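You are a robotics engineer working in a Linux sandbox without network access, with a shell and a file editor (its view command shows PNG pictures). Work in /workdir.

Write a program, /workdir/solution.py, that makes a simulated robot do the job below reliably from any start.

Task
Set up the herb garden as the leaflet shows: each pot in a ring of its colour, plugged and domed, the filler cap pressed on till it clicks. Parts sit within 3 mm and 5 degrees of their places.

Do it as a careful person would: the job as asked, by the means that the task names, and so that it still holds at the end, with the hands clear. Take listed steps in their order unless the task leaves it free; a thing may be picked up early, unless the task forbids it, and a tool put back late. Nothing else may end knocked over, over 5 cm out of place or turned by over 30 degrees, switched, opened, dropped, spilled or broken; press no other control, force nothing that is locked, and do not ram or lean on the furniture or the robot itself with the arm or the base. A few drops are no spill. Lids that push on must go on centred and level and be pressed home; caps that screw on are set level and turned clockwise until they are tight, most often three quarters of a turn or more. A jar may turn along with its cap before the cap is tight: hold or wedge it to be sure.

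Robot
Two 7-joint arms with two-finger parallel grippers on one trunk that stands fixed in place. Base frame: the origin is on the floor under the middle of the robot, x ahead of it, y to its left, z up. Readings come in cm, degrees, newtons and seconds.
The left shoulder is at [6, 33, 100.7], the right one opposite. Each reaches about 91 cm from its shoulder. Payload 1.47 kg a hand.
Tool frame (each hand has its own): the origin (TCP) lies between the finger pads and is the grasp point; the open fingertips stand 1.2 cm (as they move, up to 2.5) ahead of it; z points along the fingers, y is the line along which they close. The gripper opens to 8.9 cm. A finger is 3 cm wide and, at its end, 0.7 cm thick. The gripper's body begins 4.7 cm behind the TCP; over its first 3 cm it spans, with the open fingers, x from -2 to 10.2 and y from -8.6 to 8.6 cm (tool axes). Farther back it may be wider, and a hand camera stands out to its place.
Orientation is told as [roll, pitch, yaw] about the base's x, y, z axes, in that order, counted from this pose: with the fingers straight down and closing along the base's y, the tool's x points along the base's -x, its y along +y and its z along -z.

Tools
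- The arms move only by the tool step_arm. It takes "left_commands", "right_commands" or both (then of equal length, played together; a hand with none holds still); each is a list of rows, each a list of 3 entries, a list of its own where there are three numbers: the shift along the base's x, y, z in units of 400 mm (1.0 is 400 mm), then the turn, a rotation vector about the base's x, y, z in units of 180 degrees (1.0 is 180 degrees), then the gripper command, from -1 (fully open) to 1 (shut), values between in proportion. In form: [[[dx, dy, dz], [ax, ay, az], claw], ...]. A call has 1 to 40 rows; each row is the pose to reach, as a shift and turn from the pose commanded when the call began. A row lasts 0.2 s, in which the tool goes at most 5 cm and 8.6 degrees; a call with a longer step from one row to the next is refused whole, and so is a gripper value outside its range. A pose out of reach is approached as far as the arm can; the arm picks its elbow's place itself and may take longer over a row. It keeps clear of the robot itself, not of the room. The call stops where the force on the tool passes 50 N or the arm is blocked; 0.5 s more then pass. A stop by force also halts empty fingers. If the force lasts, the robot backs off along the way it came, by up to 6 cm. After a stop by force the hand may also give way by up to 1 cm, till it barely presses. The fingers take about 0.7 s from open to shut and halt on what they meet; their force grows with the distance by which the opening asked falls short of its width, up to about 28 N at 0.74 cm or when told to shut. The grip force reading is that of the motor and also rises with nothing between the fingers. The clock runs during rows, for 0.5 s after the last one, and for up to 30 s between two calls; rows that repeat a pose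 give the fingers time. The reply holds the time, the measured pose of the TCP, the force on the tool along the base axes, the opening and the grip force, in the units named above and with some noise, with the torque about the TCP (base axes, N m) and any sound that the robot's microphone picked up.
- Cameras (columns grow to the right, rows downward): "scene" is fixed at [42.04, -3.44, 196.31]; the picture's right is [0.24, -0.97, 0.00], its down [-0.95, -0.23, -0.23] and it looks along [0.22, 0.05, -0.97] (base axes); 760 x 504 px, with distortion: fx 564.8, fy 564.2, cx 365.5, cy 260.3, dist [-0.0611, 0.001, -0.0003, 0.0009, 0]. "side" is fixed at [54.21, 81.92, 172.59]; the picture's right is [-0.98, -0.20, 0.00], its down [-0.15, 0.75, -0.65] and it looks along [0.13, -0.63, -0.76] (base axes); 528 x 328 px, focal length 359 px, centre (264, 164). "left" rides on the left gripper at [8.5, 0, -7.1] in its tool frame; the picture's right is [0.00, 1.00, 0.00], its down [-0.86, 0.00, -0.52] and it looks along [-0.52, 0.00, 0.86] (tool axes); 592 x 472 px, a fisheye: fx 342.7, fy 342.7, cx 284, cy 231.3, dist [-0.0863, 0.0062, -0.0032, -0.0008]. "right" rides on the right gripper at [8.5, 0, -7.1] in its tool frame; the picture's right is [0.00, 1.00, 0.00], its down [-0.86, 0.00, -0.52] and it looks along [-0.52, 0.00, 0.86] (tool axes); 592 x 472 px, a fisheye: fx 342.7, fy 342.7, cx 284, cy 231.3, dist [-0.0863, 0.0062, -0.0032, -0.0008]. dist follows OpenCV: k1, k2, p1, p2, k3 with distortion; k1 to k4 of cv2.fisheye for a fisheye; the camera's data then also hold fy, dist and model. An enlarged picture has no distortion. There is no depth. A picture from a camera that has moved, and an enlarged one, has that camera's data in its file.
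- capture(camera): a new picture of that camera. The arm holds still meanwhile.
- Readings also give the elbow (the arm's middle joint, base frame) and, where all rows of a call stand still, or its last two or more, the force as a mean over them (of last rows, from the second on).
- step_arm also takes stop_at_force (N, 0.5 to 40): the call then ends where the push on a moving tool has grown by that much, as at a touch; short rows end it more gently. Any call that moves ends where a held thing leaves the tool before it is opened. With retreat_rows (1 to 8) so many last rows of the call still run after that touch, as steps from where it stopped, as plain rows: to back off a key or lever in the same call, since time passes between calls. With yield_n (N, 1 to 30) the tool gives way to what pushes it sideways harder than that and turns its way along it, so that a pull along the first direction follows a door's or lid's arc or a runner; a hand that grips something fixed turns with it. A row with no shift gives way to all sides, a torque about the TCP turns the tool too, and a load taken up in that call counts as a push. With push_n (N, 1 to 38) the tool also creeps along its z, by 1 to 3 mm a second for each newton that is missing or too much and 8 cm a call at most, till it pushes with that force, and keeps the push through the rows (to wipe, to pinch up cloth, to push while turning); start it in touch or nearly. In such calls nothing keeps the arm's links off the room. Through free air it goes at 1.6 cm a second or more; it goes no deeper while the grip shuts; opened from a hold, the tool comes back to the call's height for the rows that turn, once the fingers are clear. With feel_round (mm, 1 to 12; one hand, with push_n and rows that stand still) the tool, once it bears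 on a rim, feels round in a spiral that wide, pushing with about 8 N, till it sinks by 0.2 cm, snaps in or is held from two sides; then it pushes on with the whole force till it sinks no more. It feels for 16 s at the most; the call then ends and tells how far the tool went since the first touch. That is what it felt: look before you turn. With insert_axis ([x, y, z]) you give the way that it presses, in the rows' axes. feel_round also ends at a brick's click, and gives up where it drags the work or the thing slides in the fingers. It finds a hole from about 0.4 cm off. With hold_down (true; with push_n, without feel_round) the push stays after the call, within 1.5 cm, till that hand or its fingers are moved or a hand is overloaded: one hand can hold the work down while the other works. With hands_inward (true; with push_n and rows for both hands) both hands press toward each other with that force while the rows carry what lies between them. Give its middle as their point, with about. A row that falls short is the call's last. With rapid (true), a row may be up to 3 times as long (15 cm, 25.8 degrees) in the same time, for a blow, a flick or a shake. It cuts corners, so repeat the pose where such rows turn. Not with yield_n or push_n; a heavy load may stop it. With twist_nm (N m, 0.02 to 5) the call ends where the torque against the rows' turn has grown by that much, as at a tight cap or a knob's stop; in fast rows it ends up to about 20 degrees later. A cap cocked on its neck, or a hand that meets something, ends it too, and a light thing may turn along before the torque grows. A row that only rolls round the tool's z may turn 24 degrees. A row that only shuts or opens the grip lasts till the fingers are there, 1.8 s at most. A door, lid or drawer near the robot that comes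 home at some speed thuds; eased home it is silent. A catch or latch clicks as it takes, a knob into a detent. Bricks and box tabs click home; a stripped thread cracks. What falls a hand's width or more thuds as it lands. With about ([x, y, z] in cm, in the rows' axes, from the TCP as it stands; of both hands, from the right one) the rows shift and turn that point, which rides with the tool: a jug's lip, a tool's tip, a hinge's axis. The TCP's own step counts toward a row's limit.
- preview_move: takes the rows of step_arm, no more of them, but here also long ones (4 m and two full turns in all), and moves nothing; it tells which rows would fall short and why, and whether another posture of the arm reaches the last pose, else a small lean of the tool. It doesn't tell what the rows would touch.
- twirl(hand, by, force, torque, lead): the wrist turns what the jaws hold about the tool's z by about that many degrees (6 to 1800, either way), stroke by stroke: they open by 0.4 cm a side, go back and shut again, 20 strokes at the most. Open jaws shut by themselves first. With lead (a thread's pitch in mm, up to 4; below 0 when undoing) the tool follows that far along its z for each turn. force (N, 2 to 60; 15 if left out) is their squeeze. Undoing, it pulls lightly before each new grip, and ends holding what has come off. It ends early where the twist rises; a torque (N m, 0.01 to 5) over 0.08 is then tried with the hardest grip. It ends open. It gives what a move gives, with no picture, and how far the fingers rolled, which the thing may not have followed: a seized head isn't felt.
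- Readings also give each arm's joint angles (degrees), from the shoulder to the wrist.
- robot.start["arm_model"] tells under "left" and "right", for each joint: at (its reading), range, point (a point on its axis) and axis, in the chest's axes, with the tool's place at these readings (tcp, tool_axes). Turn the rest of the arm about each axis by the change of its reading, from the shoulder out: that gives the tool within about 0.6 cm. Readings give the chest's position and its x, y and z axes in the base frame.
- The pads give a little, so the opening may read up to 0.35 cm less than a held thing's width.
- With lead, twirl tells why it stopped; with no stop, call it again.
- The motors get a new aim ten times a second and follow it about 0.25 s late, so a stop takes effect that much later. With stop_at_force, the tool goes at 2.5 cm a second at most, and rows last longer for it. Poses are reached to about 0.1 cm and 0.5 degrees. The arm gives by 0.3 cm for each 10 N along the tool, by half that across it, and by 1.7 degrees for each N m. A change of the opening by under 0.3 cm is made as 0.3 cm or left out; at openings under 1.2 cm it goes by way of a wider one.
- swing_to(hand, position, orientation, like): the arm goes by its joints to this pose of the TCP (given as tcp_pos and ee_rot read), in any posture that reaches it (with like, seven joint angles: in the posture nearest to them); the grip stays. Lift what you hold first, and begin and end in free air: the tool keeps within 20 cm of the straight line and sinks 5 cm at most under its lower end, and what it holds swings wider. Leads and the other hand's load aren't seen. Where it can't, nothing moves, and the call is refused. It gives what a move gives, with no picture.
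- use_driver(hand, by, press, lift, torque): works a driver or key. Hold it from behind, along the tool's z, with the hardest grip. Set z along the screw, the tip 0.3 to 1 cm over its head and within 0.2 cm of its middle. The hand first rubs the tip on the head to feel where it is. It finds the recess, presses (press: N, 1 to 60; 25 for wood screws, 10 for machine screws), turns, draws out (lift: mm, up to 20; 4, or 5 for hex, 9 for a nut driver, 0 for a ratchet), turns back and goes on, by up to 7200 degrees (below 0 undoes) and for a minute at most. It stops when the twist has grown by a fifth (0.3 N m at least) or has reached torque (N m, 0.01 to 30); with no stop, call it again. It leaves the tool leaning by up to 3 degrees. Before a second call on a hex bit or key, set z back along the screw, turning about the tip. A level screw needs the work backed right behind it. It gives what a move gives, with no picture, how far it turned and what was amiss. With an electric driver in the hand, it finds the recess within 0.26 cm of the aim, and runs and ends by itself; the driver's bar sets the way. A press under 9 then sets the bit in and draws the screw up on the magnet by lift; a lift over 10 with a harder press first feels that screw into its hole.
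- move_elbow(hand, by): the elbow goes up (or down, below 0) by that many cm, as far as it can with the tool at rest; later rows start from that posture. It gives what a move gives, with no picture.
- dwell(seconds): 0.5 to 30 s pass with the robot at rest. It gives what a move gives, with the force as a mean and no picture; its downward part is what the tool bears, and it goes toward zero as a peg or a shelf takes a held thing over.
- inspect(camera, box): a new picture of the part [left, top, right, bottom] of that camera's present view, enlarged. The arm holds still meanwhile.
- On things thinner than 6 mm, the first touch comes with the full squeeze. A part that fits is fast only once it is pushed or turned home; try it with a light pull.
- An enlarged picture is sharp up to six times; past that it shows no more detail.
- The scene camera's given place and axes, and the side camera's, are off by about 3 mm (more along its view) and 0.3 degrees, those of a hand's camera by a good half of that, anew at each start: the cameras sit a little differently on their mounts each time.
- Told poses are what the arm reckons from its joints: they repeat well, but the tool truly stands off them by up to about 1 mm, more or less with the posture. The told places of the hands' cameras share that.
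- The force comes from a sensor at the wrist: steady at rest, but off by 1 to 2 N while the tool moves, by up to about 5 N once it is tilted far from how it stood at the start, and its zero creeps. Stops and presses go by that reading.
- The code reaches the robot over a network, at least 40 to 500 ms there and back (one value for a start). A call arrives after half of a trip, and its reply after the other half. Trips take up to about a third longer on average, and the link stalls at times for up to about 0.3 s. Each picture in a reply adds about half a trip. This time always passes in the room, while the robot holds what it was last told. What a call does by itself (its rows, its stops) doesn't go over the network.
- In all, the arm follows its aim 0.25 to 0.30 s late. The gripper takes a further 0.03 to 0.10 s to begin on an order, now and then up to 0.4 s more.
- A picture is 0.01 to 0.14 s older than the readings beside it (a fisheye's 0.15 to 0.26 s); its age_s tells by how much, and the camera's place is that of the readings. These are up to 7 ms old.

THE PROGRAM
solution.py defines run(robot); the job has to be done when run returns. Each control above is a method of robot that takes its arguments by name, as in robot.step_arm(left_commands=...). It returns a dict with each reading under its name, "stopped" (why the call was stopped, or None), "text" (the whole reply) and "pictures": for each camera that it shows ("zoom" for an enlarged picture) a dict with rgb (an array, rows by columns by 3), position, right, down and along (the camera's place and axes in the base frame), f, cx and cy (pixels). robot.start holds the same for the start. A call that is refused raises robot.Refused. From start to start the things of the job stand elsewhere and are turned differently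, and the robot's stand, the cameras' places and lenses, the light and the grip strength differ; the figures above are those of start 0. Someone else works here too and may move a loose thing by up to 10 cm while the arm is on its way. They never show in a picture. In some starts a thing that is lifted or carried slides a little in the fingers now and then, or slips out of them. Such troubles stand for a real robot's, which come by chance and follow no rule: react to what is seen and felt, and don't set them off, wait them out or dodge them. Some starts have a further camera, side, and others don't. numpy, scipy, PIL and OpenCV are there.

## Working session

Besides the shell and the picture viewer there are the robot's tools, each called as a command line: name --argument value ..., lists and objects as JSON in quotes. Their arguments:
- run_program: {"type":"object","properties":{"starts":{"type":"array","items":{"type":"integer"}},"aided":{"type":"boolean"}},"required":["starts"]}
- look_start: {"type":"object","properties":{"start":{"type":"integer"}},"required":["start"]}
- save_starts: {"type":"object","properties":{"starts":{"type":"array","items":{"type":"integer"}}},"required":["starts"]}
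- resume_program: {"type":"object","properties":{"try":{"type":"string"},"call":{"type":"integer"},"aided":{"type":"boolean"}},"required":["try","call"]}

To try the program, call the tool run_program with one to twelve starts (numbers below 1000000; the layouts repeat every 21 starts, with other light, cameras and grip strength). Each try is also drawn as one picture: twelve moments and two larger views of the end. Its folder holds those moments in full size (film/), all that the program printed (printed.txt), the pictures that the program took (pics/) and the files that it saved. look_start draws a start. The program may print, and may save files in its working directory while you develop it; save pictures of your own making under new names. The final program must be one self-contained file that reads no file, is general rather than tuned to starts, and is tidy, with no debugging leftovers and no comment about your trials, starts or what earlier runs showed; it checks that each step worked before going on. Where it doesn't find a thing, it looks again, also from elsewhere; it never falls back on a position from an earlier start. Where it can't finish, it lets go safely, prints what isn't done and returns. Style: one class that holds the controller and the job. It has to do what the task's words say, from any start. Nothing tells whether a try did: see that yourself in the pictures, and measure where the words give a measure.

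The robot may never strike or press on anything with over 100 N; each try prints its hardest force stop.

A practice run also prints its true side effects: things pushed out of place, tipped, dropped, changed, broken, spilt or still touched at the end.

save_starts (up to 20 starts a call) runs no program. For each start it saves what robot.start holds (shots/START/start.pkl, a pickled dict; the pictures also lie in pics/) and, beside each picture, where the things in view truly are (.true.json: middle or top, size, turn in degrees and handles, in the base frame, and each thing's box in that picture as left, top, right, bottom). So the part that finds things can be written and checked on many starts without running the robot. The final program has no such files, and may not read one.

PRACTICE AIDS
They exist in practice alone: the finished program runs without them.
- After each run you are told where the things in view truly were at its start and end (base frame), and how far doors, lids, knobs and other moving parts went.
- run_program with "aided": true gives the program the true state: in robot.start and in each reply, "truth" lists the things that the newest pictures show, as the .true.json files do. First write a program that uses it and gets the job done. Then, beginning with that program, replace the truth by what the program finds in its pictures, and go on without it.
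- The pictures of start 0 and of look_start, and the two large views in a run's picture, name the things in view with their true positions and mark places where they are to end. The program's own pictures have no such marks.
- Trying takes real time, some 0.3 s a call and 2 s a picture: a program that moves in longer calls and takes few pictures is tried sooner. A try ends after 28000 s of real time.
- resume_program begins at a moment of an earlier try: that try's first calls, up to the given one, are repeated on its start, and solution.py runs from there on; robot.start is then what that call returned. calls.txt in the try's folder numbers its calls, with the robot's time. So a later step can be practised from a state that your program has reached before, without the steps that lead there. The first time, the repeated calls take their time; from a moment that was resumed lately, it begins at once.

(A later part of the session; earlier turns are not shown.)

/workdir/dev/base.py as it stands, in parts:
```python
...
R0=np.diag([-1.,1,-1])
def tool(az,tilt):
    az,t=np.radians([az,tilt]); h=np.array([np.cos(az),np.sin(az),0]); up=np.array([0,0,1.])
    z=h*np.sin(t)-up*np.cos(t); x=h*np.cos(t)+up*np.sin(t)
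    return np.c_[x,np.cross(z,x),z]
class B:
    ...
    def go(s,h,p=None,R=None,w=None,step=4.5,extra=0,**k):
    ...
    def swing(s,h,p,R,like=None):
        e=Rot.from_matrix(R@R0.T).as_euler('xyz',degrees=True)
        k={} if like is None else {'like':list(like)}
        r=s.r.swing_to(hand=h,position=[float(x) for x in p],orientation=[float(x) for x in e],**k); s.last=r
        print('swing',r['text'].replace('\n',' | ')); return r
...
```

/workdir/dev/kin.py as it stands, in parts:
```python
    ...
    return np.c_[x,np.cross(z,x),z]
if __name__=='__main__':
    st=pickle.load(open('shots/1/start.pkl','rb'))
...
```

```bash
cd /workdir; d=$(ls -d runs/* | tail -1); cat $d/printed.txt; ls $d/pics; cat $d/calls.txt
```

```text
swing clock: 3.0 | left_tcp_pos: [50.02, 14.92, 104.97] | left_ee_rot: [0.1, 0.0, -179.9] | left_wrist_force: [-0.3, 0.3, 0.3] | left_wrist_torque: [-0.04, -0.06, 0.01] | left_width: 8.87 | left_grip_force: 0.0 | left_joint angles: [12.1, -0.8, 10.1, 104.3, 0.2, 76.5, 22.3] | left_elbow: [10.4, 31.08, 130.1] | right_tcp_pos: [44.47, -67.41, 99.04] | right_ee_rot: [-0.1, 0.0, 0.1] | right_wrist_force: [0.0, 0.1, 0.0] | right_wrist_torque: [-0.02, 0.01, 0.01] | right_width: 8.87 | right_grip_force: 0.1 | right_joint angles: [-24.3, 8.4, -18.7, 103.4, 2.8, 68.6, 136.1] | right_elbow: [13.7, -38.3, 129.01] | chest position: [-0.0, 0.02, 100.69] | chest axes: [[1.0, -0.0001, 0.0], [0.0001, 1.0, 0.0], [0.0, 0.0, 1.0]]
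go left [ 52  12 105] err [-0.03  0.1  -0.02] [0.  0.  0.2] w 8.87 0.0 F [-0.2, -0.2, -0.1] None [13.6, 5.1, 11.4, 97.3, -1.0, 77.6, 25.4] [] t 3.8 0.5
clock: 3.8
left_tcp_pos: [51.97, 12.1, 104.98]
left_ee_rot: [0.0, 0.0, -179.8]
left_wrist_force: [-0.2, -0.2, -0.1]
left_wrist_torque: [0.02, -0.04, 0.0]
left_width: 8.87
left_grip_force: 0.0
left_joint angles: [13.6, 5.1, 11.4, 97.3, -1.0, 77.6, 25.4]
left_elbow: [13.3, 30.21, 129.39]
right_tcp_pos: [44.5, -67.36, 99.05]
right_ee_rot: [-0.1, -0.1, 0.1]
right_wrist_force: [0.2, 0.1, 0.3]
right_wrist_torque: [-0.02, 0.03, 0.01]
right_width: 8.87
right_grip_force: 0.1
right_joint angles: [-24.2, 8.4, -18.7, 103.4, 2.8, 68.5, 136.1]
right_elbow: [13.7, -38.3, 129.01]
left joints allow a turn about the tool's z of: [200.0, -150.0]
chest position: [-0.0, 0.02, 100.69]
chest axes: [[1.0, 0.0, 0.0], [0.0, 1.0, 0.0], [0.0, 0.0, 1.0]]
swing clock: 6.8 | left_tcp_pos: [51.94, 12.05, 105.03] | left_ee_rot: [0.0, 0.0, -179.9] | left_wrist_force: [-0.2, 0.0, 0.1] | left_wrist_torque: [0.0, -0.03, 0.0] | left_width: 8.87 | left_grip_force: 0.0 | left_joint angles: [13.6, 5.0, 11.5, 97.4, -1.0, 77.6, 25.4] | left_elbow: [13.2, 30.2, 129.39] | right_tcp_pos: [52.02, -14.08, 107.98] | right_ee_rot: [0.1, -59.8, 89.9] | right_wrist_force: [-0.2, -0.6, -1.1] | right_wrist_torque: [0.21, -0.02, -0.04] | right_width: 8.87 | right_grip_force: 0.0 | right_joint angles: [-6.0, -1.2, 4.6, 115.8, 61.7, 79.1, 67.8] | right_elbow: [10.61, -33.1, 130.09] | chest position: [-0.0, 0.02, 100.69] | chest axes: [[1.0, 0.0, 0.0], [0.0, 1.0, 0.0], [0.0, 0.0, 1.0]]
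go left [ 51.94  12.05 105.03] err [0.   0.01 0.  ] [0. 0. 0.] w 4.32 0.1 F [-0.2, -0.2, 0.2] None [13.6, 5.1, 11.5, 97.4, -1.0, 77.6, 25.4] [] t 8.8 1.1
go left [ 51.94  12.06 105.03] err [0. 0. 0.] [0. 0. 0.] w 0.0 16.3 F [-0.3, -0.3, 0.0] None [13.6, 5.1, 11.5, 97.4, -1.0, 77.6, 25.4] [] t 10.9 1.2
go left [ 51.94  12.06 105.03] err [0.02 0.01 0.01] [-0.1  0.  -0.3] w 8.87 0.0 F [-0.1, 0.2, 0.1] None [10.5, 5.1, 14.8, 97.3, -1.3, 77.6, -64.9] [] t 14.2 1.8
go left [ 51.96  12.07 105.04] err [0.02 0.04 0.  ] [ 0.  -0.   0.1] w 4.32 0.1 F [-0.1, -0.3, 0.1] None [10.5, 5.1, 14.7, 97.3, -1.3, 77.6, -64.8] [] t 16.1 1.0
go left [ 51.98  12.11 105.04] err [0. 0. 0.] [0. 0. 0.] w 0.0 22.4 F [0.0, -0.1, 0.0] None [10.5, 5.1, 14.7, 97.3, -1.3, 77.6, -64.8] [] t 18.0 1.2
go left [ 60  33 100] err [-0.04 -0.03 -0.06] [0.2 0.1 0.1] w 8.87 0.1 F [-0.7, 0.0, 0.0] None [-5.3, -5.6, 5.3, 129.8, 0.7, 25.8, -0.3] [] t 21.3 1.8
prev [76 33 82] every row is in reach
prev [77 33 82] every row is in reach
prev [78 33 82] every row is in reach
prev [87 33 82] every row is in reach
prev [88 33 82] every row is in reach
prev [89 33 82] every row is in reach
prev [92 33 82] every row is in reach
prev [93 33 82] every row is in reach
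prev [94 33 82] every row is in reach
prev [94 33 82] every row is in reach
000_left.json
000_left.png
000_right.json
000_right.png
000_scene.json
000_scene.png
000_side.json
000_side.png
005_right.json
005_right.png
006_left.json
006_left.png
008_right.json
008_right.png
009_left.json
009_left.png
011_right.json
011_right.png
012_left.json
012_left.png
015_right.json
015_right.png
017_right.json
017_right.png
019_right.json
019_right.png
1 3.0 s swing_to
2 3.8 s step_arm
3 6.8 s swing_to
4 6.8 s capture
5 7.0 s capture
6 8.8 s step_arm
7 8.9 s capture
8 9.0 s capture
9 10.9 s step_arm
10 11.0 s capture
11 11.1 s capture
12 14.2 s step_arm
13 14.2 s capture
14 16.1 s step_arm
15 16.2 s capture
16 18.0 s step_arm
17 18.1 s capture
18 21.3 s step_arm
19 21.4 s preview_move
20 21.4 s preview_move
21 21.5 s preview_move
22 21.6 s preview_move
23 21.6 s preview_move
24 21.7 s preview_move
25 21.8 s preview_move
26 21.9 s preview_move
27 21.9 s preview_move
28 22.0 s preview_move
```

```bash
cd /workdir; cat > dev/sheet.py <<'EOF'
import sys,cv2,numpy as np,os
def sheet(out,files,cols=3,w=None):
    ims=[]
    for f in files:
        im=cv2.imread(f) if isinstance(f,str) else f
        if w: im=cv2.resize(im,(w,int(im.shape[0]*w/im.shape[1])),interpolation=cv2.INTER_AREA)
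        if isinstance(f,str): cv2.putText(im,os.path.basename(f)[:-4],(5,15),0,.5,(0,255,255),1)
        ims.append(im)
    H=max(i.shape[0] for i in ims); W=max(i.shape[1] for i in ims)
    rows=-(-len(ims)//cols); S=np.zeros((rows*H,cols*W,3),np.uint8)
    for k,i in enumerate(ims): S[k//cols*H:k//cols*H+i.shape[0],k%cols*W:k%cols*W+i.shape[1]]=i
    cv2.imwrite(out,S)
if __name__=='__main__':
    sheet(sys.argv[1],sys.argv[4:],int(sys.argv[2]),int(sys.argv[3]))
EOF
d=runs/004_start10/pics; python3 dev/sheet.py v/a.png 3 0 $d/{005,008,011,015,017,019}_right.png $d/{006,009,012}_left.png
```

```text
(no output)
```

View /workdir/v/a.png

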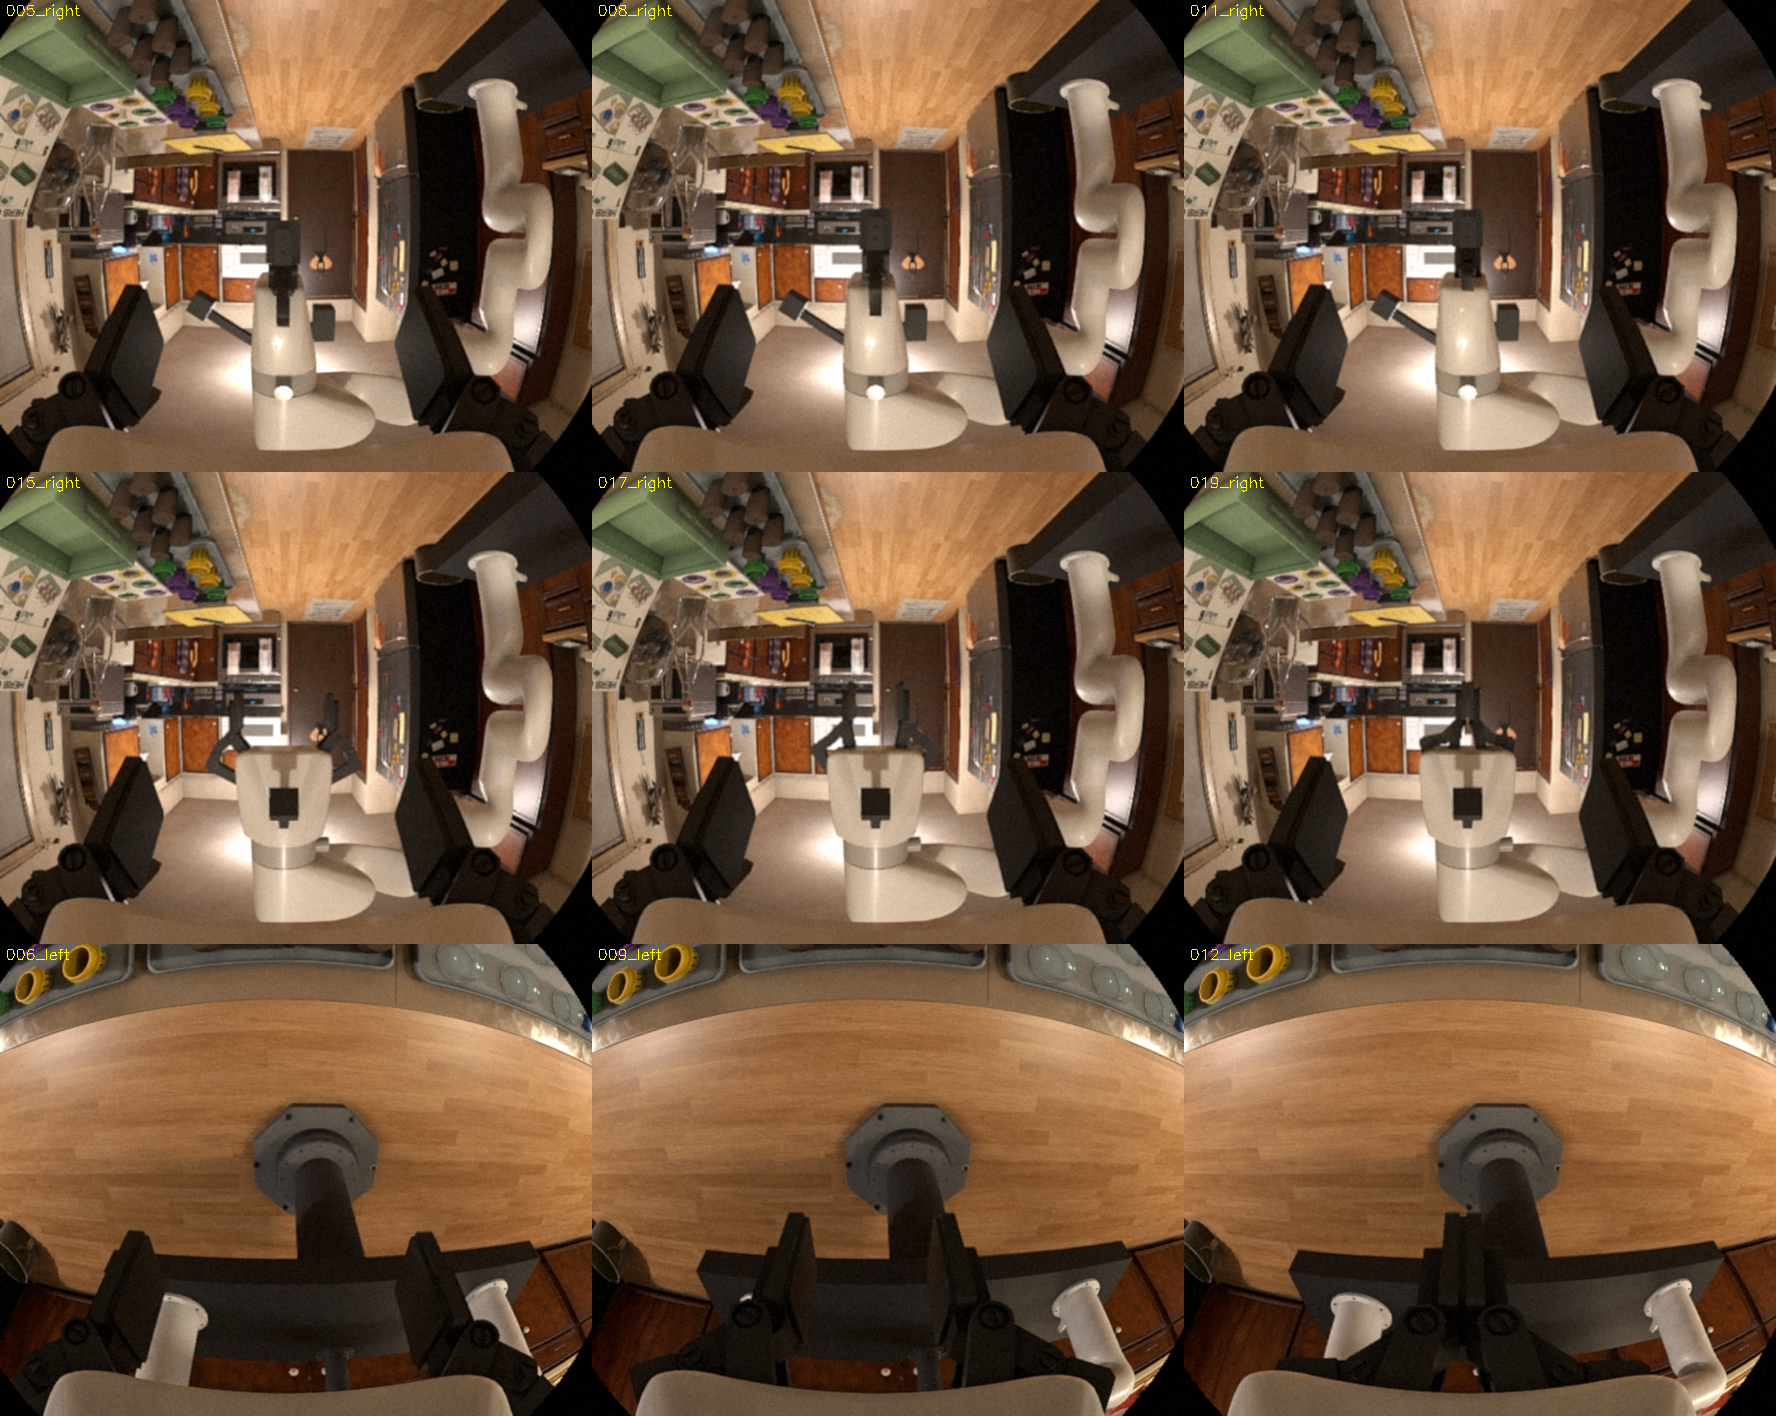

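```bash
cd /workdir; cat >> dev/base.py <<'EOF'
def project(pic,P):
    P=np.asarray(P,float); d=P-pic['position']
    x,y,z=d@pic['right'],d@pic['down'],d@pic['along']
    k=pic.get('dist'); fy=pic.get('fy',pic['f'])
    if k is None: u,v=x/z,y/z
    elif pic['model']=='fisheye':
        r=np.hypot(x,y)+1e-12; t=np.arctan2(r,z); td=t*(1+k[0]*t**2+k[1]*t**4+k[2]*t**6+k[3]*t**8); u,v=x/r*td,y/r*td
    else:
        a,b=x/z,y/z; r2=a*a+b*b; s=1+k[0]*r2+k[1]*r2**2+k[4]*r2**3
        u=a*s+2*k[2]*a*b+k[3]*(r2+2*a*a); v=b*s+k[2]*(r2+2*b*b)+2*k[3]*a*b
    return np.stack([pic['f']*u+pic['cx'],fy*v+pic['cy']],-1)
EOF
cat dev/base.py - > solution.py <<'EOF'
import pickle
def run(robot):
    b=B(robot); log=[]
    def zoom(cam,P,half):
        p=robot.capture(camera=cam)['pictures'][cam]; u,v=project(p,P)
        r=robot.inspect(camera=cam,box=[int(u-half*1.25),int(v-half),int(u+half*1.25),int(v+half)]); log.append(r); print(r['text'][-200:])
    b.swing('left',[52,20,105],tool(0,0),like=[30,10,0,100,0,80,20])
    b.swing('right',[52,-8,106],tool(90,90-31.2)@np.diag([-1,-1,1.]) if 0 else Rot.from_euler('x',59,degrees=True).as_matrix()@tool(-90,0))
    for w in (8.9,4.3,2):
        b.go('left',w=w,extra=3); zoom('right',[52,20,110],90)
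    b.go('left',R=tool(-90,0),w=8.9)
    for w in (8.9,6.5,5.2,3.2,0):
        b.go('left',w=w,extra=3); zoom('right',[52,20,108],70)
    # parts from the side
    b.go('left',[50,40,112],tool(0,0),w=8.9)
    b.swing('right',[45,-30,105],tool(0,0),like=[0,0,0,100,0,80,0])
    Rs=Rot.from_euler('y',-45,degrees=True).as_matrix()@R0
    b.swing('left',[45,40,100],Rs)
    b.go('left',[44,39,84],Rs)
    zoom('left',[58,39,78.5],60)
    b.go('left',[44,24.5,84],Rs)
    zoom('left',[57.3,24.5,78.5],60)
    b.go('left',[46,-2.5,84],Rs)
    zoom('left',[62.1,-2.5,78.5],60)
    pickle.dump(log,open('log.pkl','wb'))
EOF
```

```text
(no output)
```

run_program --starts '[2]' --aided true

```text
start 2: the program ran to its end; ended at 51 s after 39 calls; force stops 0; side effects: none; picture: runs/005_start2/film.png
truly, at the start (base frame, cm): herb garden tank middle [76.4, 18.2, 78.7], turned -91.0 degrees; pot deck middle [78.2, 48.0, 79.3], turned -90.0 degrees; green net pot middle [58.0, 57.0, 78.5], turned -90.0 degrees; peat plug middle [62.1, 28.5, 78.9], turned -90.0 degrees; grow dome middle [62.1, -2.5, 78.7], turned -101.0 degrees; yellow net pot middle [58.0, 39.0, 78.5], turned -90.0 degrees; peat plug middle [57.3, 24.5, 78.9], turned -90.0 degrees; grow dome middle [68.4, -9.1, 78.7], turned -101.0 degrees; purple net pot middle [65.2, 48.0, 78.5], turned -90.0 degrees; peat plug middle [62.1, 20.5, 78.9], turned -90.0 degrees; grow dome middle [60.2, -13.1, 78.7], turned -101.0 degrees; purple net pot middle [65.2, 57.0, 78.5], turned -90.0 degrees; peat plug middle [56.1, 13.6, 78.9], turned -110.0 degrees; grow dome middle [66.2, -18.5, 78.7], turned -18.0 degrees; green net pot middle [65.2, 39.0, 78.5], turned -90.0 degrees; peat plug middle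 [62.1, 12.5, 78.9], turned -90.0 degrees
truly, at the end (base frame, cm): herb garden tank middle [76.4, 18.2, 78.7], turned -91.0 degrees; pot deck middle [78.2, 48.0, 79.3], turned -90.0 degrees; green net pot middle [58.0, 57.0, 78.5], turned -90.0 degrees; peat plug middle [62.1, 28.5, 78.9], turned -90.0 degrees; grow dome middle [62.1, -2.5, 78.7], turned -101.0 degrees; yellow net pot middle [58.0, 39.0, 78.5], turned -90.0 degrees; peat plug middle [57.3, 24.5, 78.9], turned -90.0 degrees; grow dome middle [68.4, -9.1, 78.7], turned -101.0 degrees; purple net pot middle [65.2, 48.0, 78.5], turned -90.0 degrees; peat plug middle [62.1, 20.5, 78.9], turned -90.0 degrees; grow dome middle [60.2, -13.1, 78.7], turned -101.0 degrees; purple net pot middle [65.2, 57.0, 78.5], turned -90.0 degrees; peat plug middle [56.1, 13.6, 78.9], turned -110.0 degrees; grow dome middle [66.2, -18.5, 78.7], turned -18.0 degrees; green net pot middle [65.2, 39.0, 78.5], turned -90.0 degrees; peat plug middle [62.1, 12.5, 78.9], turned -90.0 degrees
, 0.0, 76.7, -74.0] [] t 30.1 1.3
3.11 times; it has an f, cx and cy of its own
go left [ 52.    19.99 105.01] err [0. 0. 0.] [0. 0. 0.] w 0.0 22.8 F [-0.1, 0.3, -0.2] None [26.4, -0.3, -10.6, 103.6, 0.0, 76.7, -74.0] [] t 32.9 1.3
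3.11 times; it has an f, cx and cy of its own
go left [ 50  40 112] err [ 0.02  0.03 -0.03] [-0.2  0.4 -0.1] w 8.87 0.0 F [-0.1, -0.1, -0.1] None [11.5, -5.5, -19.3, 97.5, -1.7, 88.1, -7.7] [] t 36.9 2.0
swing clock: 39.2 | left_tcp_pos: [50.0, 40.01, 111.96] | left_ee_rot: [0.1, -0.4, 179.8] | left_wrist_force: [-0.4, 0.2, -0.3] | left_wrist_torque: [-0.01, -0.07, 0.0] | left_width: 8.87 | left_grip_force: 0.1 | left_joint angles: [11.6, -5.5, -19.3, 97.5, -1.7, 88.1, -7.8] | left_elbow: [8.41, 34.31, 130.3] | right_tcp_pos: [44.95, -30.05, 104.98] | right_ee_rot: [-0.4, 0.1, -180.0] | right_wrist_force: [-0.1, -0.4, 0.1] | right_wrist_torque: [0.04, -0.03, 0.0] | right_width: 8.87 | right_grip_force: 0.1 | right_joint angles: [2.5, -17.3, 1.4, 121.0, 0.8, 76.2, 3.6] | right_elbow: [2.29, -32.98, 130.2] | chest position: [-0.01, -0.0, 100.69] | chest axes: [[1.0, 0.0, 0.0], [0.0, 1.0, 0.0], [0.0, 0.0, 1.0]]
swing clock: 42.5 | left_tcp_pos: [44.97, 40.09, 99.96] | left_ee_rot: [0.2, -45.3, -0.2] | left_wrist_force: [0.0, 0.2, 0.0] | left_wrist_torque: [-0.01, 0.0, -0.01] | left_width: 8.87 | left_grip_force: 0.0 | left_joint angles: [-45.3, -47.6, 34.3, 160.4, 73.2, 32.9, 114.3] | left_elbow: [-5.1, 17.6, 123.68] | right_tcp_pos: [44.97, -30.02, 104.95] | right_ee_rot: [-0.1, 0.0, -179.9] | right_wrist_force: [-0.2, 0.3, -0.2] | right_wrist_torque: [-0.04, -0.02, 0.01] | right_width: 8.87 | right_grip_force: 0.0 | right_joint angles: [2.5, -17.2, 1.6, 120.9, 0.6, 76.2, 3.8] | right_elbow: [2.39, -33.01, 130.2] | chest position: [-0.02, -0.0, 100.69] | chest axes: [[1.0, 0.0, 0.0001], [0.0, 1.0, 0.0], [-0.0001, 0.0, 1.0]]
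go left [44 39 84] err [ 0.01 -0.16  0.02] [-0.2  0.4 -0. ] w 8.87 0.1 F [0.1, 0.0, 0.1] None [-62.6, -22.1, 61.9, 160.3, 135.0, 22.4, 55.0] [] t 44.1 1.0
3.77 times; it has an f, cx and cy of its own
go left [44.  24.5 84. ] err [ 0.05  0.01 -0.01] [ 0.1 -0.3  0.3] w 8.87 0.1 F [0.2, 0.1, -0.1] None [-54.8, -30.9, 85.4, 152.9, 159.5, 8.6, 62.1] [] t 46.5 1.0
3.78 times; it has an f, cx and cy of its own
go left [46.  -2.5 84. ] err [ 0.04  0.11 -0.03] [ 0.1  0.4 -0.3] w 8.87 0.2 F [0.5, 0.9, -0.7] None [-80.5, -43.3, 133.1, 106.3, 153.3, -23.2, 89.8] [] t 49.6 1.4
3.75 times; it has an f, cx and cy of its own
```

```bash
cd /workdir; d=$(ls -d runs/* | tail -1); grep -v ^swing $d/printed.txt | cut -c1-200 | grep ^go; ls $d $d/pics/*zoom.png; python3 dev/sheet.py v/a.png 3 0 $d/pics/*zoom.png
```

```text
go left [ 52.01  19.98 105.01] err [0. 0. 0.] [0. 0. 0.] w 8.87 0.1 F [0.1, 0.0, -0.1] None [27.6, -0.4, -11.7, 103.7, -0.1, 76.6, 15.9] [] t 10.6 1.1
go left [ 52.01  19.98 105.01] err [0. 0. 0.] [0. 0. 0.] w 4.32 0.2 F [0.2, -0.1, 0.1] None [27.6, -0.4, -11.7, 103.7, -0.1, 76.6, 15.9] [] t 13.5 1.2
go left [ 52.01  19.98 105.01] err [0. 0. 0.] [0. 0. 0.] w 2.0 0.1 F [-0.1, -0.2, 0.1] None [27.6, -0.4, -11.7, 103.7, -0.1, 76.6, 15.9] [] t 16.2 1.2
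go left [ 52.01  19.98 105.01] err [-0.01  0.01  0.  ] [-0.1  0.  -0. ] w 8.87 0.1 F [-0.2, 0.1, -0.1] None [26.4, -0.3, -10.6, 103.6, 0.0, 76.7, -74.2] [] t 20.2 1.9
go left [ 52.    19.99 105.01] err [0. 0. 0.] [ 0.  -0.   0.2] w 8.87 0.0 F [0.2, 0.0, -0.3] None [26.4, -0.3, -10.6, 103.6, 0.0, 76.7, -74.0] [] t 21.8 1.1
go left [ 52.    19.99 105.01] err [0. 0. 0.] [0. 0. 0.] w 6.47 0.1 F [0.0, 0.2, -0.2] None [26.4, -0.3, -10.6, 103.6, 0.0, 76.7, -74.0] [] t 24.4 1.1
go left [ 52.    19.99 105.01] err [0. 0. 0.] [0. 0. 0.] w 5.19 0.0 F [-0.2, 0.1, -0.3] None [26.4, -0.3, -10.6, 103.6, 0.0, 76.7, -74.0] [] t 27.1 1.1
go left [ 52.    19.99 105.01] err [0. 0. 0.] [0. 0. 0.] w 3.19 0.1 F [-0.2, 0.0, 0.3] None [26.4, -0.3, -10.6, 103.6, 0.0, 76.7, -74.0] [] t 30.1 1.3
go left [ 52.    19.99 105.01] err [0. 0. 0.] [0. 0. 0.] w 0.0 22.8 F [-0.1, 0.3, -0.2] None [26.4, -0.3, -10.6, 103.6, 0.0, 76.7, -74.0] [] t 32.9 1.3
go left [ 50  40 112] err [ 0.02  0.03 -0.03] [-0.2  0.4 -0.1] w 8.87 0.0 F [-0.1, -0.1, -0.1] None [11.5, -5.5, -19.3, 97.5, -1.7, 88.1, -7.7] [] t 36.9 2.0
go left [44 39 84] err [ 0.01 -0.16  0.02] [-0.2  0.4 -0. ] w 8.87 0.1 F [0.1, 0.0, 0.1] None [-62.6, -22.1, 61.9, 160.3, 135.0, 22.4, 55.0] [] t 44.1 1.0
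go left [44.  24.5 84. ] err [ 0.05  0.01 -0.01] [ 0.1 -0.3  0.3] w 8.87 0.1 F [0.2, 0.1, -0.1] None [-54.8, -30.9, 85.4, 152.9, 159.5, 8.6, 62.1] [] t 46.5 1.0
go left [46.  -2.5 84. ] err [ 0.04  0.11 -0.03] [ 0.1  0.4 -0.3] w 8.87 0.2 F [0.5, 0.9, -0.7] None [-80.5, -43.3, 133.1, 106.3, 153.3, -23.2, 89.8] [] t 49.6 1.4
runs/005_start2/pics/006_zoom.png
runs/005_start2/pics/009_zoom.png
runs/005_start2/pics/013_zoom.png
runs/005_start2/pics/018_zoom.png
runs/005_start2/pics/021_zoom.png
runs/005_start2/pics/025_zoom.png
runs/005_start2/pics/028_zoom.png
runs/005_start2/pics/032_zoom.png
runs/005_start2/pics/040_zoom.png
runs/005_start2/pics/043_zoom.png
runs/005_start2/pics/047_zoom.png

runs/005_start2:
calls.txt
film
film.png
log.pkl
pics
printed.txt
solution.py
```

```bash
cd /workdir; cat > dev/g1.py <<'EOF'
import pickle,sys; sys.path.insert(0,'dev')
from base import *; from sheet import sheet
log=pickle.load(open('runs/005_start2/log.pkl','rb'))
print(log[0].keys())
def rect(pic,o,ex,ey,xr,yr,s=30,gain=1.6):
    X,Y=np.meshgrid(np.arange(xr[0],xr[1],1/s),np.arange(yr[0],yr[1],1/s))
    uv=project(pic,o+X[...,None]*ex+Y[...,None]*ey).astype(np.float32)
    im=cv2.remap(pic['rgb'],uv[...,0],uv[...,1],cv2.INTER_LINEAR)[...,::-1]
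    im=(255*(im/255.)**(1/gain)).astype(np.uint8).copy()
    for x in range(int(np.ceil(xr[0])),int(xr[1])+1):
        for y in range(int(np.ceil(yr[0])),int(yr[1])+1):
            cv2.circle(im,(int((x-xr[0])*s),int((y-yr[0])*s)),3 if x==0 or y==0 else 1,(0,0,255) if x==0 or y==0 else (0,255,0),-1)
    return im
if __name__=='__main__':
    ims=[]
    p=np.array([52,20,105.])
    ims.append(rect(log[1]['pictures']['zoom'],p,np.array([1,0,0]),np.array([0,0,-1]),(-9,11),(-14,4),s=28))
    ims.append(rect(log[1]['pictures']['zoom'],p+[0,-2.6,0],np.array([1,0,0]),np.array([0,0,-1]),(-9,11),(-14,4),s=28))
    for i in (3,5,6,7):
        ims.append(rect(log[i]['pictures']['zoom'],p+[0,-1,0],np.array([1,0,0]),np.array([0,0,-1]),(-10,10),(-10,4),s=28))
    sheet('v/a.png',ims,3)
    ims=[]
    for i,c in ((8,[58,39,76.4]),(9,[57.3,24.5,76.4]),(10,[62.1,-2.5,76.4])):
        ims.append(rect(log[i]['pictures']['zoom'],np.array(c),np.array([0,1,0]),np.array([0,0,-1]),(-3.5,3.5),(-6.5,1.5),s=80,gain=1.3))
    sheet('v/b.png',ims,3)
    for i in (8,9,10): print(log[i]['pictures']['zoom']['position'])
EOF
python3 dev/g1.py
```

```text
dict_keys(['stopped', 'text', '2.27 times; it has an f, cx and cy of its own', 'truth', 'pictures'])
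[32.98 38.91 83.09]
[33.   24.59 82.9 ]
[34.98 -2.31 83.05]
```

View /workdir/v/a.png

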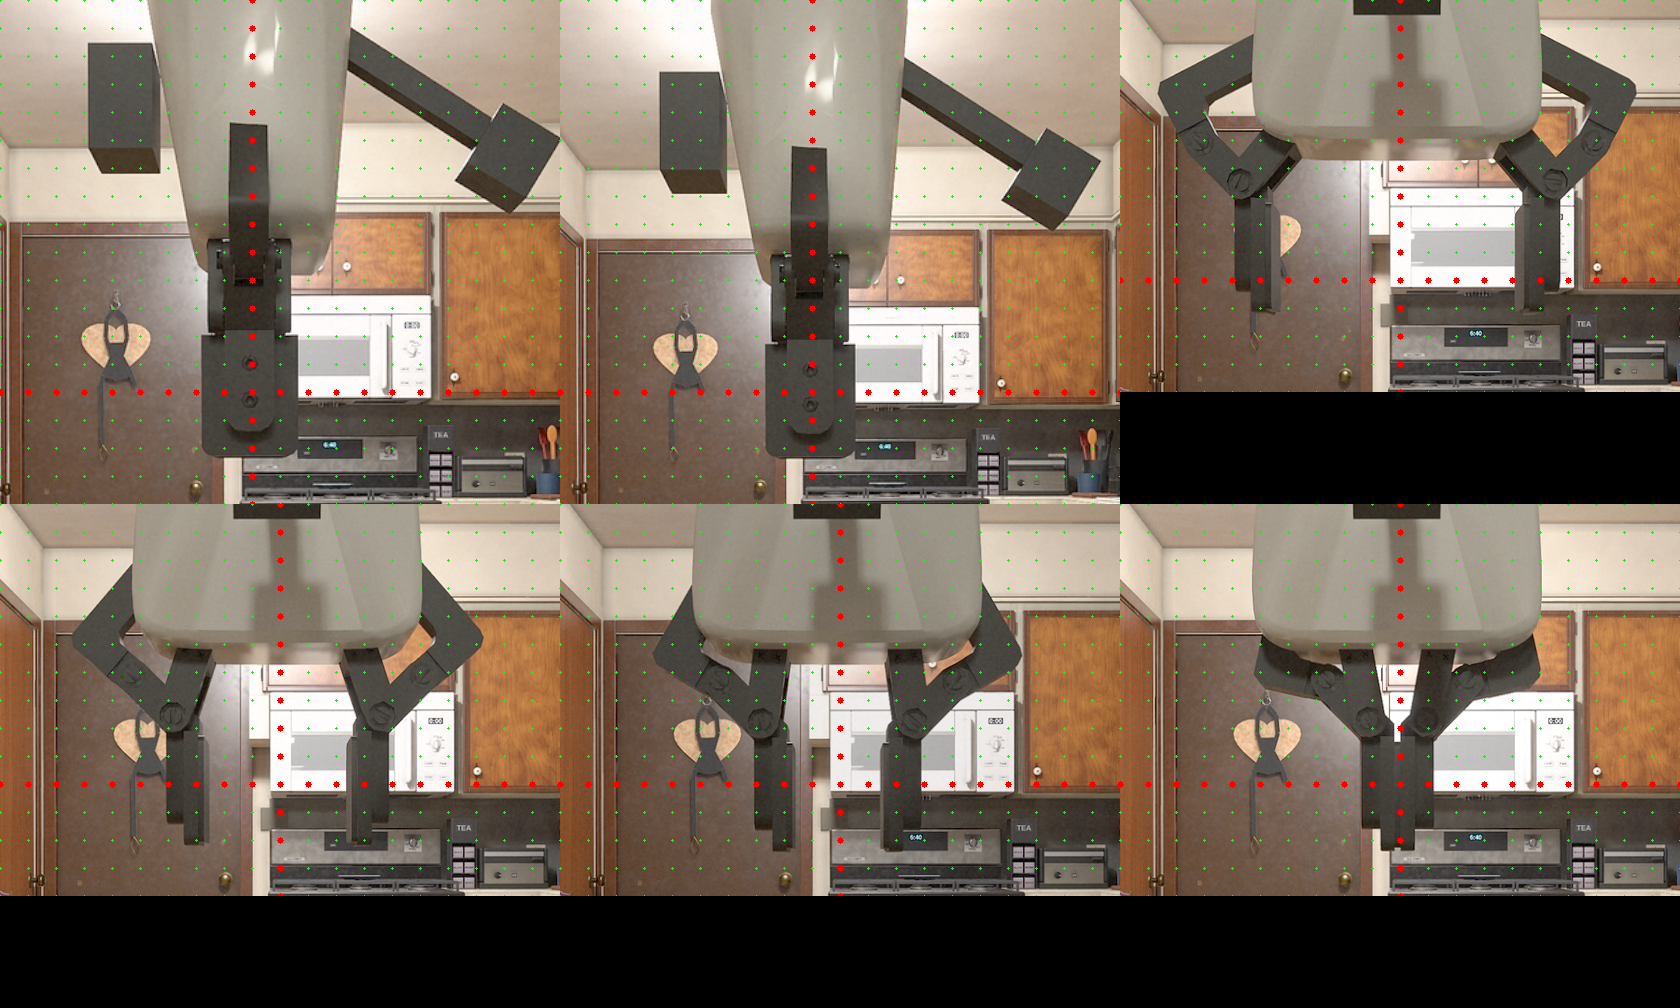

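View /workdir/v/b.png

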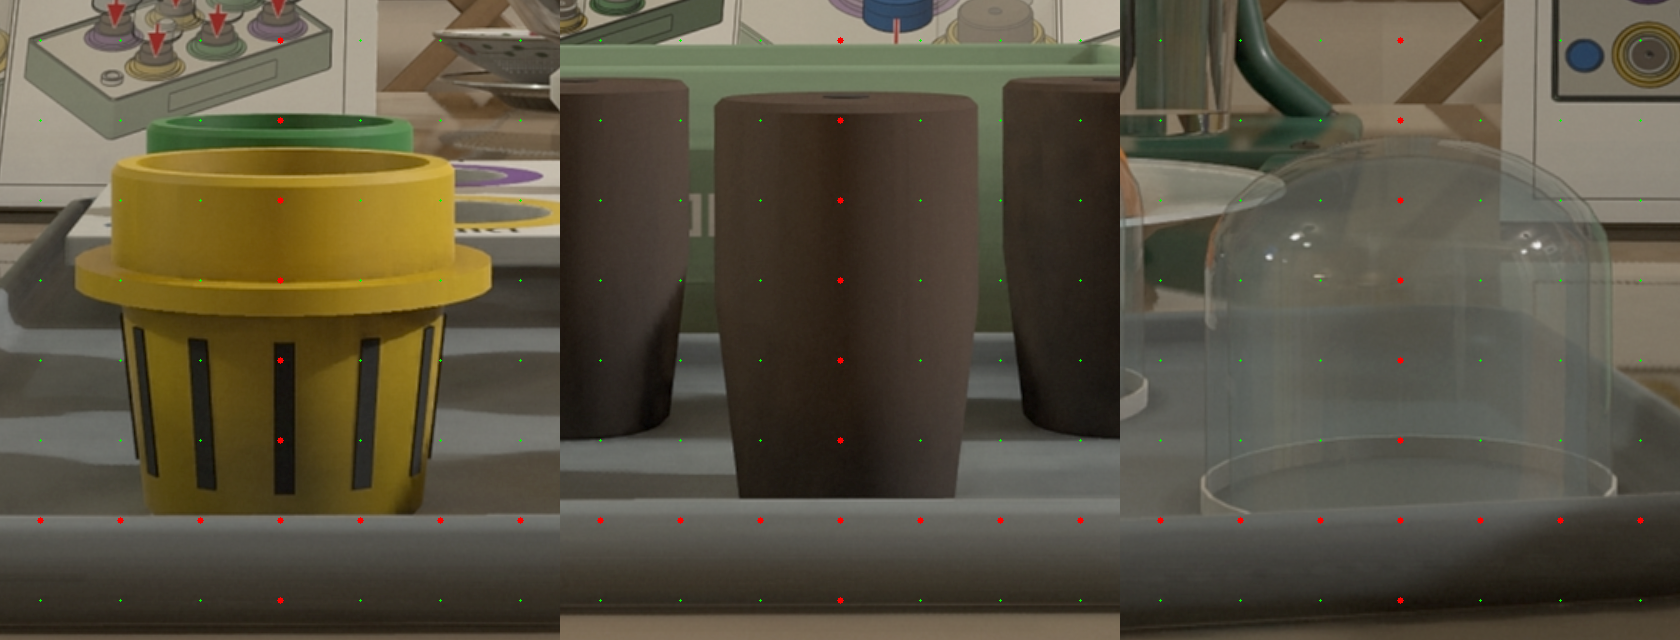

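```bash
cd /workdir; cat dev/base.py - > solution.py <<'EOF'
import pickle
def run(robot):
    b=B(robot); log=[]
    def cap(cam):
        r=robot.capture(camera=cam); log.append((dict(b.last),r)); return r['pictures'][cam]
    def zoom(cam,P,half):
        p=cap(cam); u,v=project(p,P)
        r=robot.inspect(camera=cam,box=[max(0,int(u-half*1.25)),max(0,int(v-half)),int(u+half*1.25),int(v+half)]); log.append((dict(b.last),r))
    b.swing('right',[38,-55,108],tool(0,30),like=[0,0,0,120,0,40,0])
    b.swing('left',[55,40,103],tool(0,30),like=[0,0,0,120,0,40,0]); cap('left')
    b.go('left',[73,48,92],tool(10,30)); zoom('left',[78.2,48,78],190)
    b.go('left',[73,48,96],tool(60,20)); cap('left')
    b.go('left',[73,48,96],tool(-50,20)); cap('left')
    b.go('left',[70,48,92],tool(0,55)); cap('left')
    b.go('left',[74,44,87],tool(0,30)); zoom('left',[78,42,78],130)
    b.go('left',[58,48,88],tool(10,30)); zoom('left',[65.2,48,80],100)
    b.go('left',[58,20,88],tool(-15,30)); zoom('left',[62.1,20.5,81],100)
    b.go('left',[72,18,92],tool(-10,30)); zoom('left',[76.4,18.2,81],200)
    b.go('left',[72,28,86],tool(-10,30)); zoom('left',[78,30,81],100)
    b.go('left',[60,0,90],tool(-30,30)); zoom('left',[62.1,-2.5,77],100)
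    b.go('left',[50,45,105],tool(0,30))
    b.go('right',[55,-33,100],tool(0,30))
    b.go('right',[54,-32,86],tool(0,30)); zoom('right',[57,-32,78],100)
    b.go('right',[50,-33,105],tool(0,30))
    Rs=Rot.from_euler('y',-45,degrees=True).as_matrix()@R0
    b.swing('right',[45,-32,100],Rs)
    b.go('right',[46,-32,86],Rs); zoom('right',[57,-32,77.5],60)
    b.swing('left',[55,42,100],Rs)
    b.go('left',[70,42,90],Rs); zoom('left',[76,42,79],90)
    pickle.dump(log,open('log.pkl','wb'))
EOF
```

```text
(no output)
```

run_program --starts '[2]' --aided true

```text
start 2: the program ran to its end; ended at 66 s after 44 calls; force stops 0; side effects: none; picture: runs/006_start2/film.png
truly, at the start (base frame, cm): herb garden tank middle [76.4, 18.2, 78.7], turned -91.0 degrees; pot deck middle [78.2, 48.0, 79.3], turned -90.0 degrees; green net pot middle [58.0, 57.0, 78.5], turned -90.0 degrees; peat plug middle [62.1, 28.5, 78.9], turned -90.0 degrees; grow dome middle [62.1, -2.5, 78.7], turned -101.0 degrees; yellow net pot middle [58.0, 39.0, 78.5], turned -90.0 degrees; peat plug middle [57.3, 24.5, 78.9], turned -90.0 degrees; grow dome middle [68.4, -9.1, 78.7], turned -101.0 degrees; purple net pot middle [65.2, 48.0, 78.5], turned -90.0 degrees; peat plug middle [62.1, 20.5, 78.9], turned -90.0 degrees; grow dome middle [60.2, -13.1, 78.7], turned -101.0 degrees; purple net pot middle [65.2, 57.0, 78.5], turned -90.0 degrees; peat plug middle [56.1, 13.6, 78.9], turned -110.0 degrees; grow dome middle [66.2, -18.5, 78.7], turned -18.0 degrees; green net pot middle [65.2, 39.0, 78.5], turned -90.0 degrees; peat plug middle [62.1, 12.5, 78.9], turned -90.0 degrees
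truly, at the end (base frame, cm): herb garden tank middle [76.4, 18.2, 78.7], turned -91.0 degrees; pot deck middle [78.2, 48.0, 79.3], turned -90.0 degrees; green net pot middle [58.0, 57.0, 78.5], turned -90.0 degrees; peat plug middle [62.1, 28.5, 78.9], turned -90.0 degrees; grow dome middle [62.1, -2.5, 78.7], turned -101.0 degrees; yellow net pot middle [58.0, 39.0, 78.5], turned -90.0 degrees; peat plug middle [57.3, 24.5, 78.9], turned -90.0 degrees; grow dome middle [68.4, -9.1, 78.7], turned -101.0 degrees; purple net pot middle [65.2, 48.0, 78.5], turned -90.0 degrees; peat plug middle [62.1, 20.5, 78.9], turned -90.0 degrees; grow dome middle [60.2, -13.1, 78.7], turned -101.0 degrees; purple net pot middle [65.2, 57.0, 78.5], turned -90.0 degrees; peat plug middle [56.1, 13.6, 78.9], turned -110.0 degrees; grow dome middle [66.2, -18.5, 78.7], turned -18.0 degrees; green net pot middle [65.2, 39.0, 78.5], turned -90.0 degrees; peat plug middle [62.1, 12.5, 78.9], turned -90.0 degrees
.1 F [-0.1, -0.1, -0.1] None [-1.5, 56.0, 68.9, 78.7, 106.7, -56.4, -134.4] [] t 39.2 1.8
go left [ 50  45 105] err [ 0.04 -0.13  0.03] [ 0.  -0.1  0. ] w 8.87 0.1 F [0.1, 0.3, -0.2] None [-91.3, 42.8, 110.9, 107.7, 126.5, -63.6, -150.9] [] t 43.7 2.4
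go right [ 55 -33 100] err [ 0.03 -0.18  0.12] [0. 0. 0.] w 8.87 0.1 F [0.1, -0.1, -0.1] None [-8.8, -15.4, 8.5, 139.1, 5.2, 26.3, -4.1] [] t 46.7 1.8
go right [ 54 -32  86] err [-0.04  0.17 -0.01] [-0.   0.1  0. ] w 8.87 0.0 F [-0.2, -0.2, -0.4] None [-11.3, 1.2, 10.5, 149.8, -12.4, -1.0, 11.6] [] t 49.0 1.7
go right [ 50 -33 105] err [-0.08 -0.01 -0.1 ] [ 0.1 -0.2  0.1] w 8.87 0.0 F [-0.2, -0.3, -0.8] None [-6.4, -29.1, 5.8, 142.2, 5.3, 36.6, -4.1] [] t 51.6 1.2
swing clock: 54.9 | left_tcp_pos: [50.03, 44.85, 105.03] | left_ee_rot: [0.0, 30.1, 180.0] | left_wrist_force: [-0.1, 0.0, -0.2] | left_wrist_torque: [0.01, -0.03, 0.0] | left_width: 8.87 | left_grip_force: 0.0 | left_joint angles: [-91.3, 42.8, 111.0, 107.7, 126.5, -63.6, -150.9] | left_elbow: [10.52, 51.69, 123.49] | right_tcp_pos: [45.03, -31.95, 100.0] | right_ee_rot: [-0.3, -45.1, 0.2] | right_wrist_force: [0.1, -0.3, -0.7] | right_wrist_torque: [0.04, -0.09, 0.03] | right_width: 8.87 | right_grip_force: 0.1 | right_joint angles: [48.3, -30.4, -23.2, 146.3, 119.0, -32.4, 68.5] | right_elbow: [0.41, -42.41, 128.39] | chest position: [-0.01, -0.0, 100.69] | chest axes: [[1.0, 0.0, 0.0], [0.0, 1.0, 0.0], [0.0, 0.0, 1.0]]
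go right [ 46 -32  86] err [-0.02 -0.06 -0.03] [ 0.   0.3 -0.3] w 8.87 0.1 F [-0.8, -0.2, -1.1] None [57.4, -6.4, -49.9, 172.7, 16.2, -34.5, 168.8] [] t 56.8 1.4
swing clock: 62.7 | left_tcp_pos: [55.01, 42.05, 100.02] | left_ee_rot: [0.0, -44.9, -0.1] | left_wrist_force: [-0.2, 0.3, 0.0] | left_wrist_torque: [-0.02, -0.03, -0.03] | left_width: 8.87 | left_grip_force: 0.1 | left_joint angles: [-108.2, 19.4, 108.7, 120.3, 143.6, -23.7, 21.8] | left_elbow: [8.2, 42.3, 128.9] | right_tcp_pos: [45.99, -32.01, 86.02] | right_ee_rot: [0.1, -44.8, -0.2] | right_wrist_force: [-0.2, -0.1, -0.7] | right_wrist_torque: [0.02, -0.1, 0.03] | right_width: 8.87 | right_grip_force: 0.0 | right_joint angles: [57.4, -6.5, -50.1, 172.7, 15.7, -34.6, 168.9] | right_elbow: [9.41, -35.11, 130.21] | chest position: [-0.01, -0.0, 100.69] | chest axes: [[1.0, 0.0, 0.0], [0.0, 1.0, 0.0], [0.0, 0.0, 1.0]]
go left [70 42 90] err [-0.03 -0.06 -0.07] [-0.1  0.1 -0.2] w 8.87 0.0 F [0.2, 0.4, -0.9] None [-36.9, 33.7, 42.6, 97.6, 119.7, -18.2, 43.4] [] t 64.7 1.5
```

```bash
cd /workdir; d=$(ls -d runs/* | tail -1); grep ^go $d/printed.txt | cut -c1-200; python3 dev/sheet.py v/a.png 3 0 $d/pics/*zoom.png;  python3 dev/sheet.py v/b.png 4 440 $(ls $d/pics/*left.png $d/pics/*right.png | grep -v 000_)
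```

```text
go left [73 48 92] err [0.   0.02 0.05] [ 0.2 -0.4  0. ] w 8.87 0.1 F [0.0, 0.0, 0.4] None [-4.3, 27.1, -9.3, 101.0, 12.6, 22.2, -11.9] [] t 9.3 1.5
go left [73 48 96] err [0.   0.08 0.02] [-0.3 -0.1  0. ] w 8.87 0.1 F [-0.2, 0.2, 0.3] None [12.9, 38.0, -31.0, 75.0, 4.4, 57.9, 47.8] [] t 13.3 1.9
go left [73 48 96] err [ 0.01 -0.05  0.02] [ 0.3 -0.2  0.1] w 8.87 0.0 F [0.1, -0.2, 0.0] None [-20.4, 39.0, 3.6, 66.7, 17.4, 67.3, -73.5] [] t 18.1 2.5
go left [70 48 92] err [-0.03  0.    0.02] [-0.1 -0.2  0. ] w 8.87 0.0 F [0.3, 0.3, -0.4] None [-31.3, 24.4, 23.3, 105.2, 124.0, 3.3, -137.3] [] t 21.0 1.4
go left [74 44 87] err [ 0.01 -0.06 -0.02] [0. 0. 0.] w 8.87 0.0 F [0.3, -0.1, -0.1] None [-29.0, 71.2, 69.7, 44.2, 110.7, -60.9, -166.4] [] t 23.9 1.6
go left [58 48 88] err [-0.06  0.15  0.03] [-0.2  0.2 -0.2] w 8.87 0.1 F [0.4, 0.1, 0.1] None [-66.2, 39.2, 71.2, 109.6, 113.7, -39.8, -132.3] [] t 26.5 1.3
go left [58 20 88] err [-0.02 -0.13 -0.05] [ 0.  -0.3  0.2] w 8.87 0.0 F [-0.2, 0.3, 0.0] None [-34.6, 37.3, 71.0, 113.0, 108.6, -40.6, -119.8] [] t 29.7 1.6
go left [72 18 92] err [-0.04  0.16 -0.13] [ 0.1  0.3 -0.3] w 8.87 0.1 F [0.1, 0.6, 0.4] None [-5.7, 65.1, 67.5, 47.1, 108.8, -65.6, -150.5] [] t 32.3 1.1
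go left [72 28 86] err [ 0.06 -0.26  0.12] [-0.1  0.1 -0. ] w 8.87 0.1 F [0.0, 0.3, -0.1] None [-23.7, 63.9, 66.8, 66.6, 108.7, -54.6, -149.5] [] t 35.4 1.4
go left [60  0 90] err [ 0.09  0.19 -0.06] [-0.2 -0.2  0.2] w 8.87 0.1 F [-0.1, -0.1, -0.1] None [-1.5, 56.0, 68.9, 78.7, 106.7, -56.4, -134.4] [] t 39.2 1.8
go left [ 50  45 105] err [ 0.04 -0.13  0.03] [ 0.  -0.1  0. ] w 8.87 0.1 F [0.1, 0.3, -0.2] None [-91.3, 42.8, 110.9, 107.7, 126.5, -63.6, -150.9] [] t 43.7 2.4
go right [ 55 -33 100] err [ 0.03 -0.18  0.12] [0. 0. 0.] w 8.87 0.1 F [0.1, -0.1, -0.1] None [-8.8, -15.4, 8.5, 139.1, 5.2, 26.3, -4.1] [] t 46.7 1.8
go right [ 54 -32  86] err [-0.04  0.17 -0.01] [-0.   0.1  0. ] w 8.87 0.0 F [-0.2, -0.2, -0.4] None [-11.3, 1.2, 10.5, 149.8, -12.4, -1.0, 11.6] [] t 49.0 1.7
go right [ 50 -33 105] err [-0.08 -0.01 -0.1 ] [ 0.1 -0.2  0.1] w 8.87 0.0 F [-0.2, -0.3, -0.8] None [-6.4, -29.1, 5.8, 142.2, 5.3, 36.6, -4.1] [] t 51.6 1.2
go right [ 46 -32  86] err [-0.02 -0.06 -0.03] [ 0.   0.3 -0.3] w 8.87 0.1 F [-0.8, -0.2, -1.1] None [57.4, -6.4, -49.9, 172.7, 16.2, -34.5, 168.8] [] t 56.8 1.4
go left [70 42 90] err [-0.03 -0.06 -0.07] [-0.1  0.1 -0.2] w 8.87 0.0 F [0.2, 0.4, -0.9] None [-36.9, 33.7, 42.6, 97.6, 119.7, -18.2, 43.4] [] t 64.7 1.5
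```

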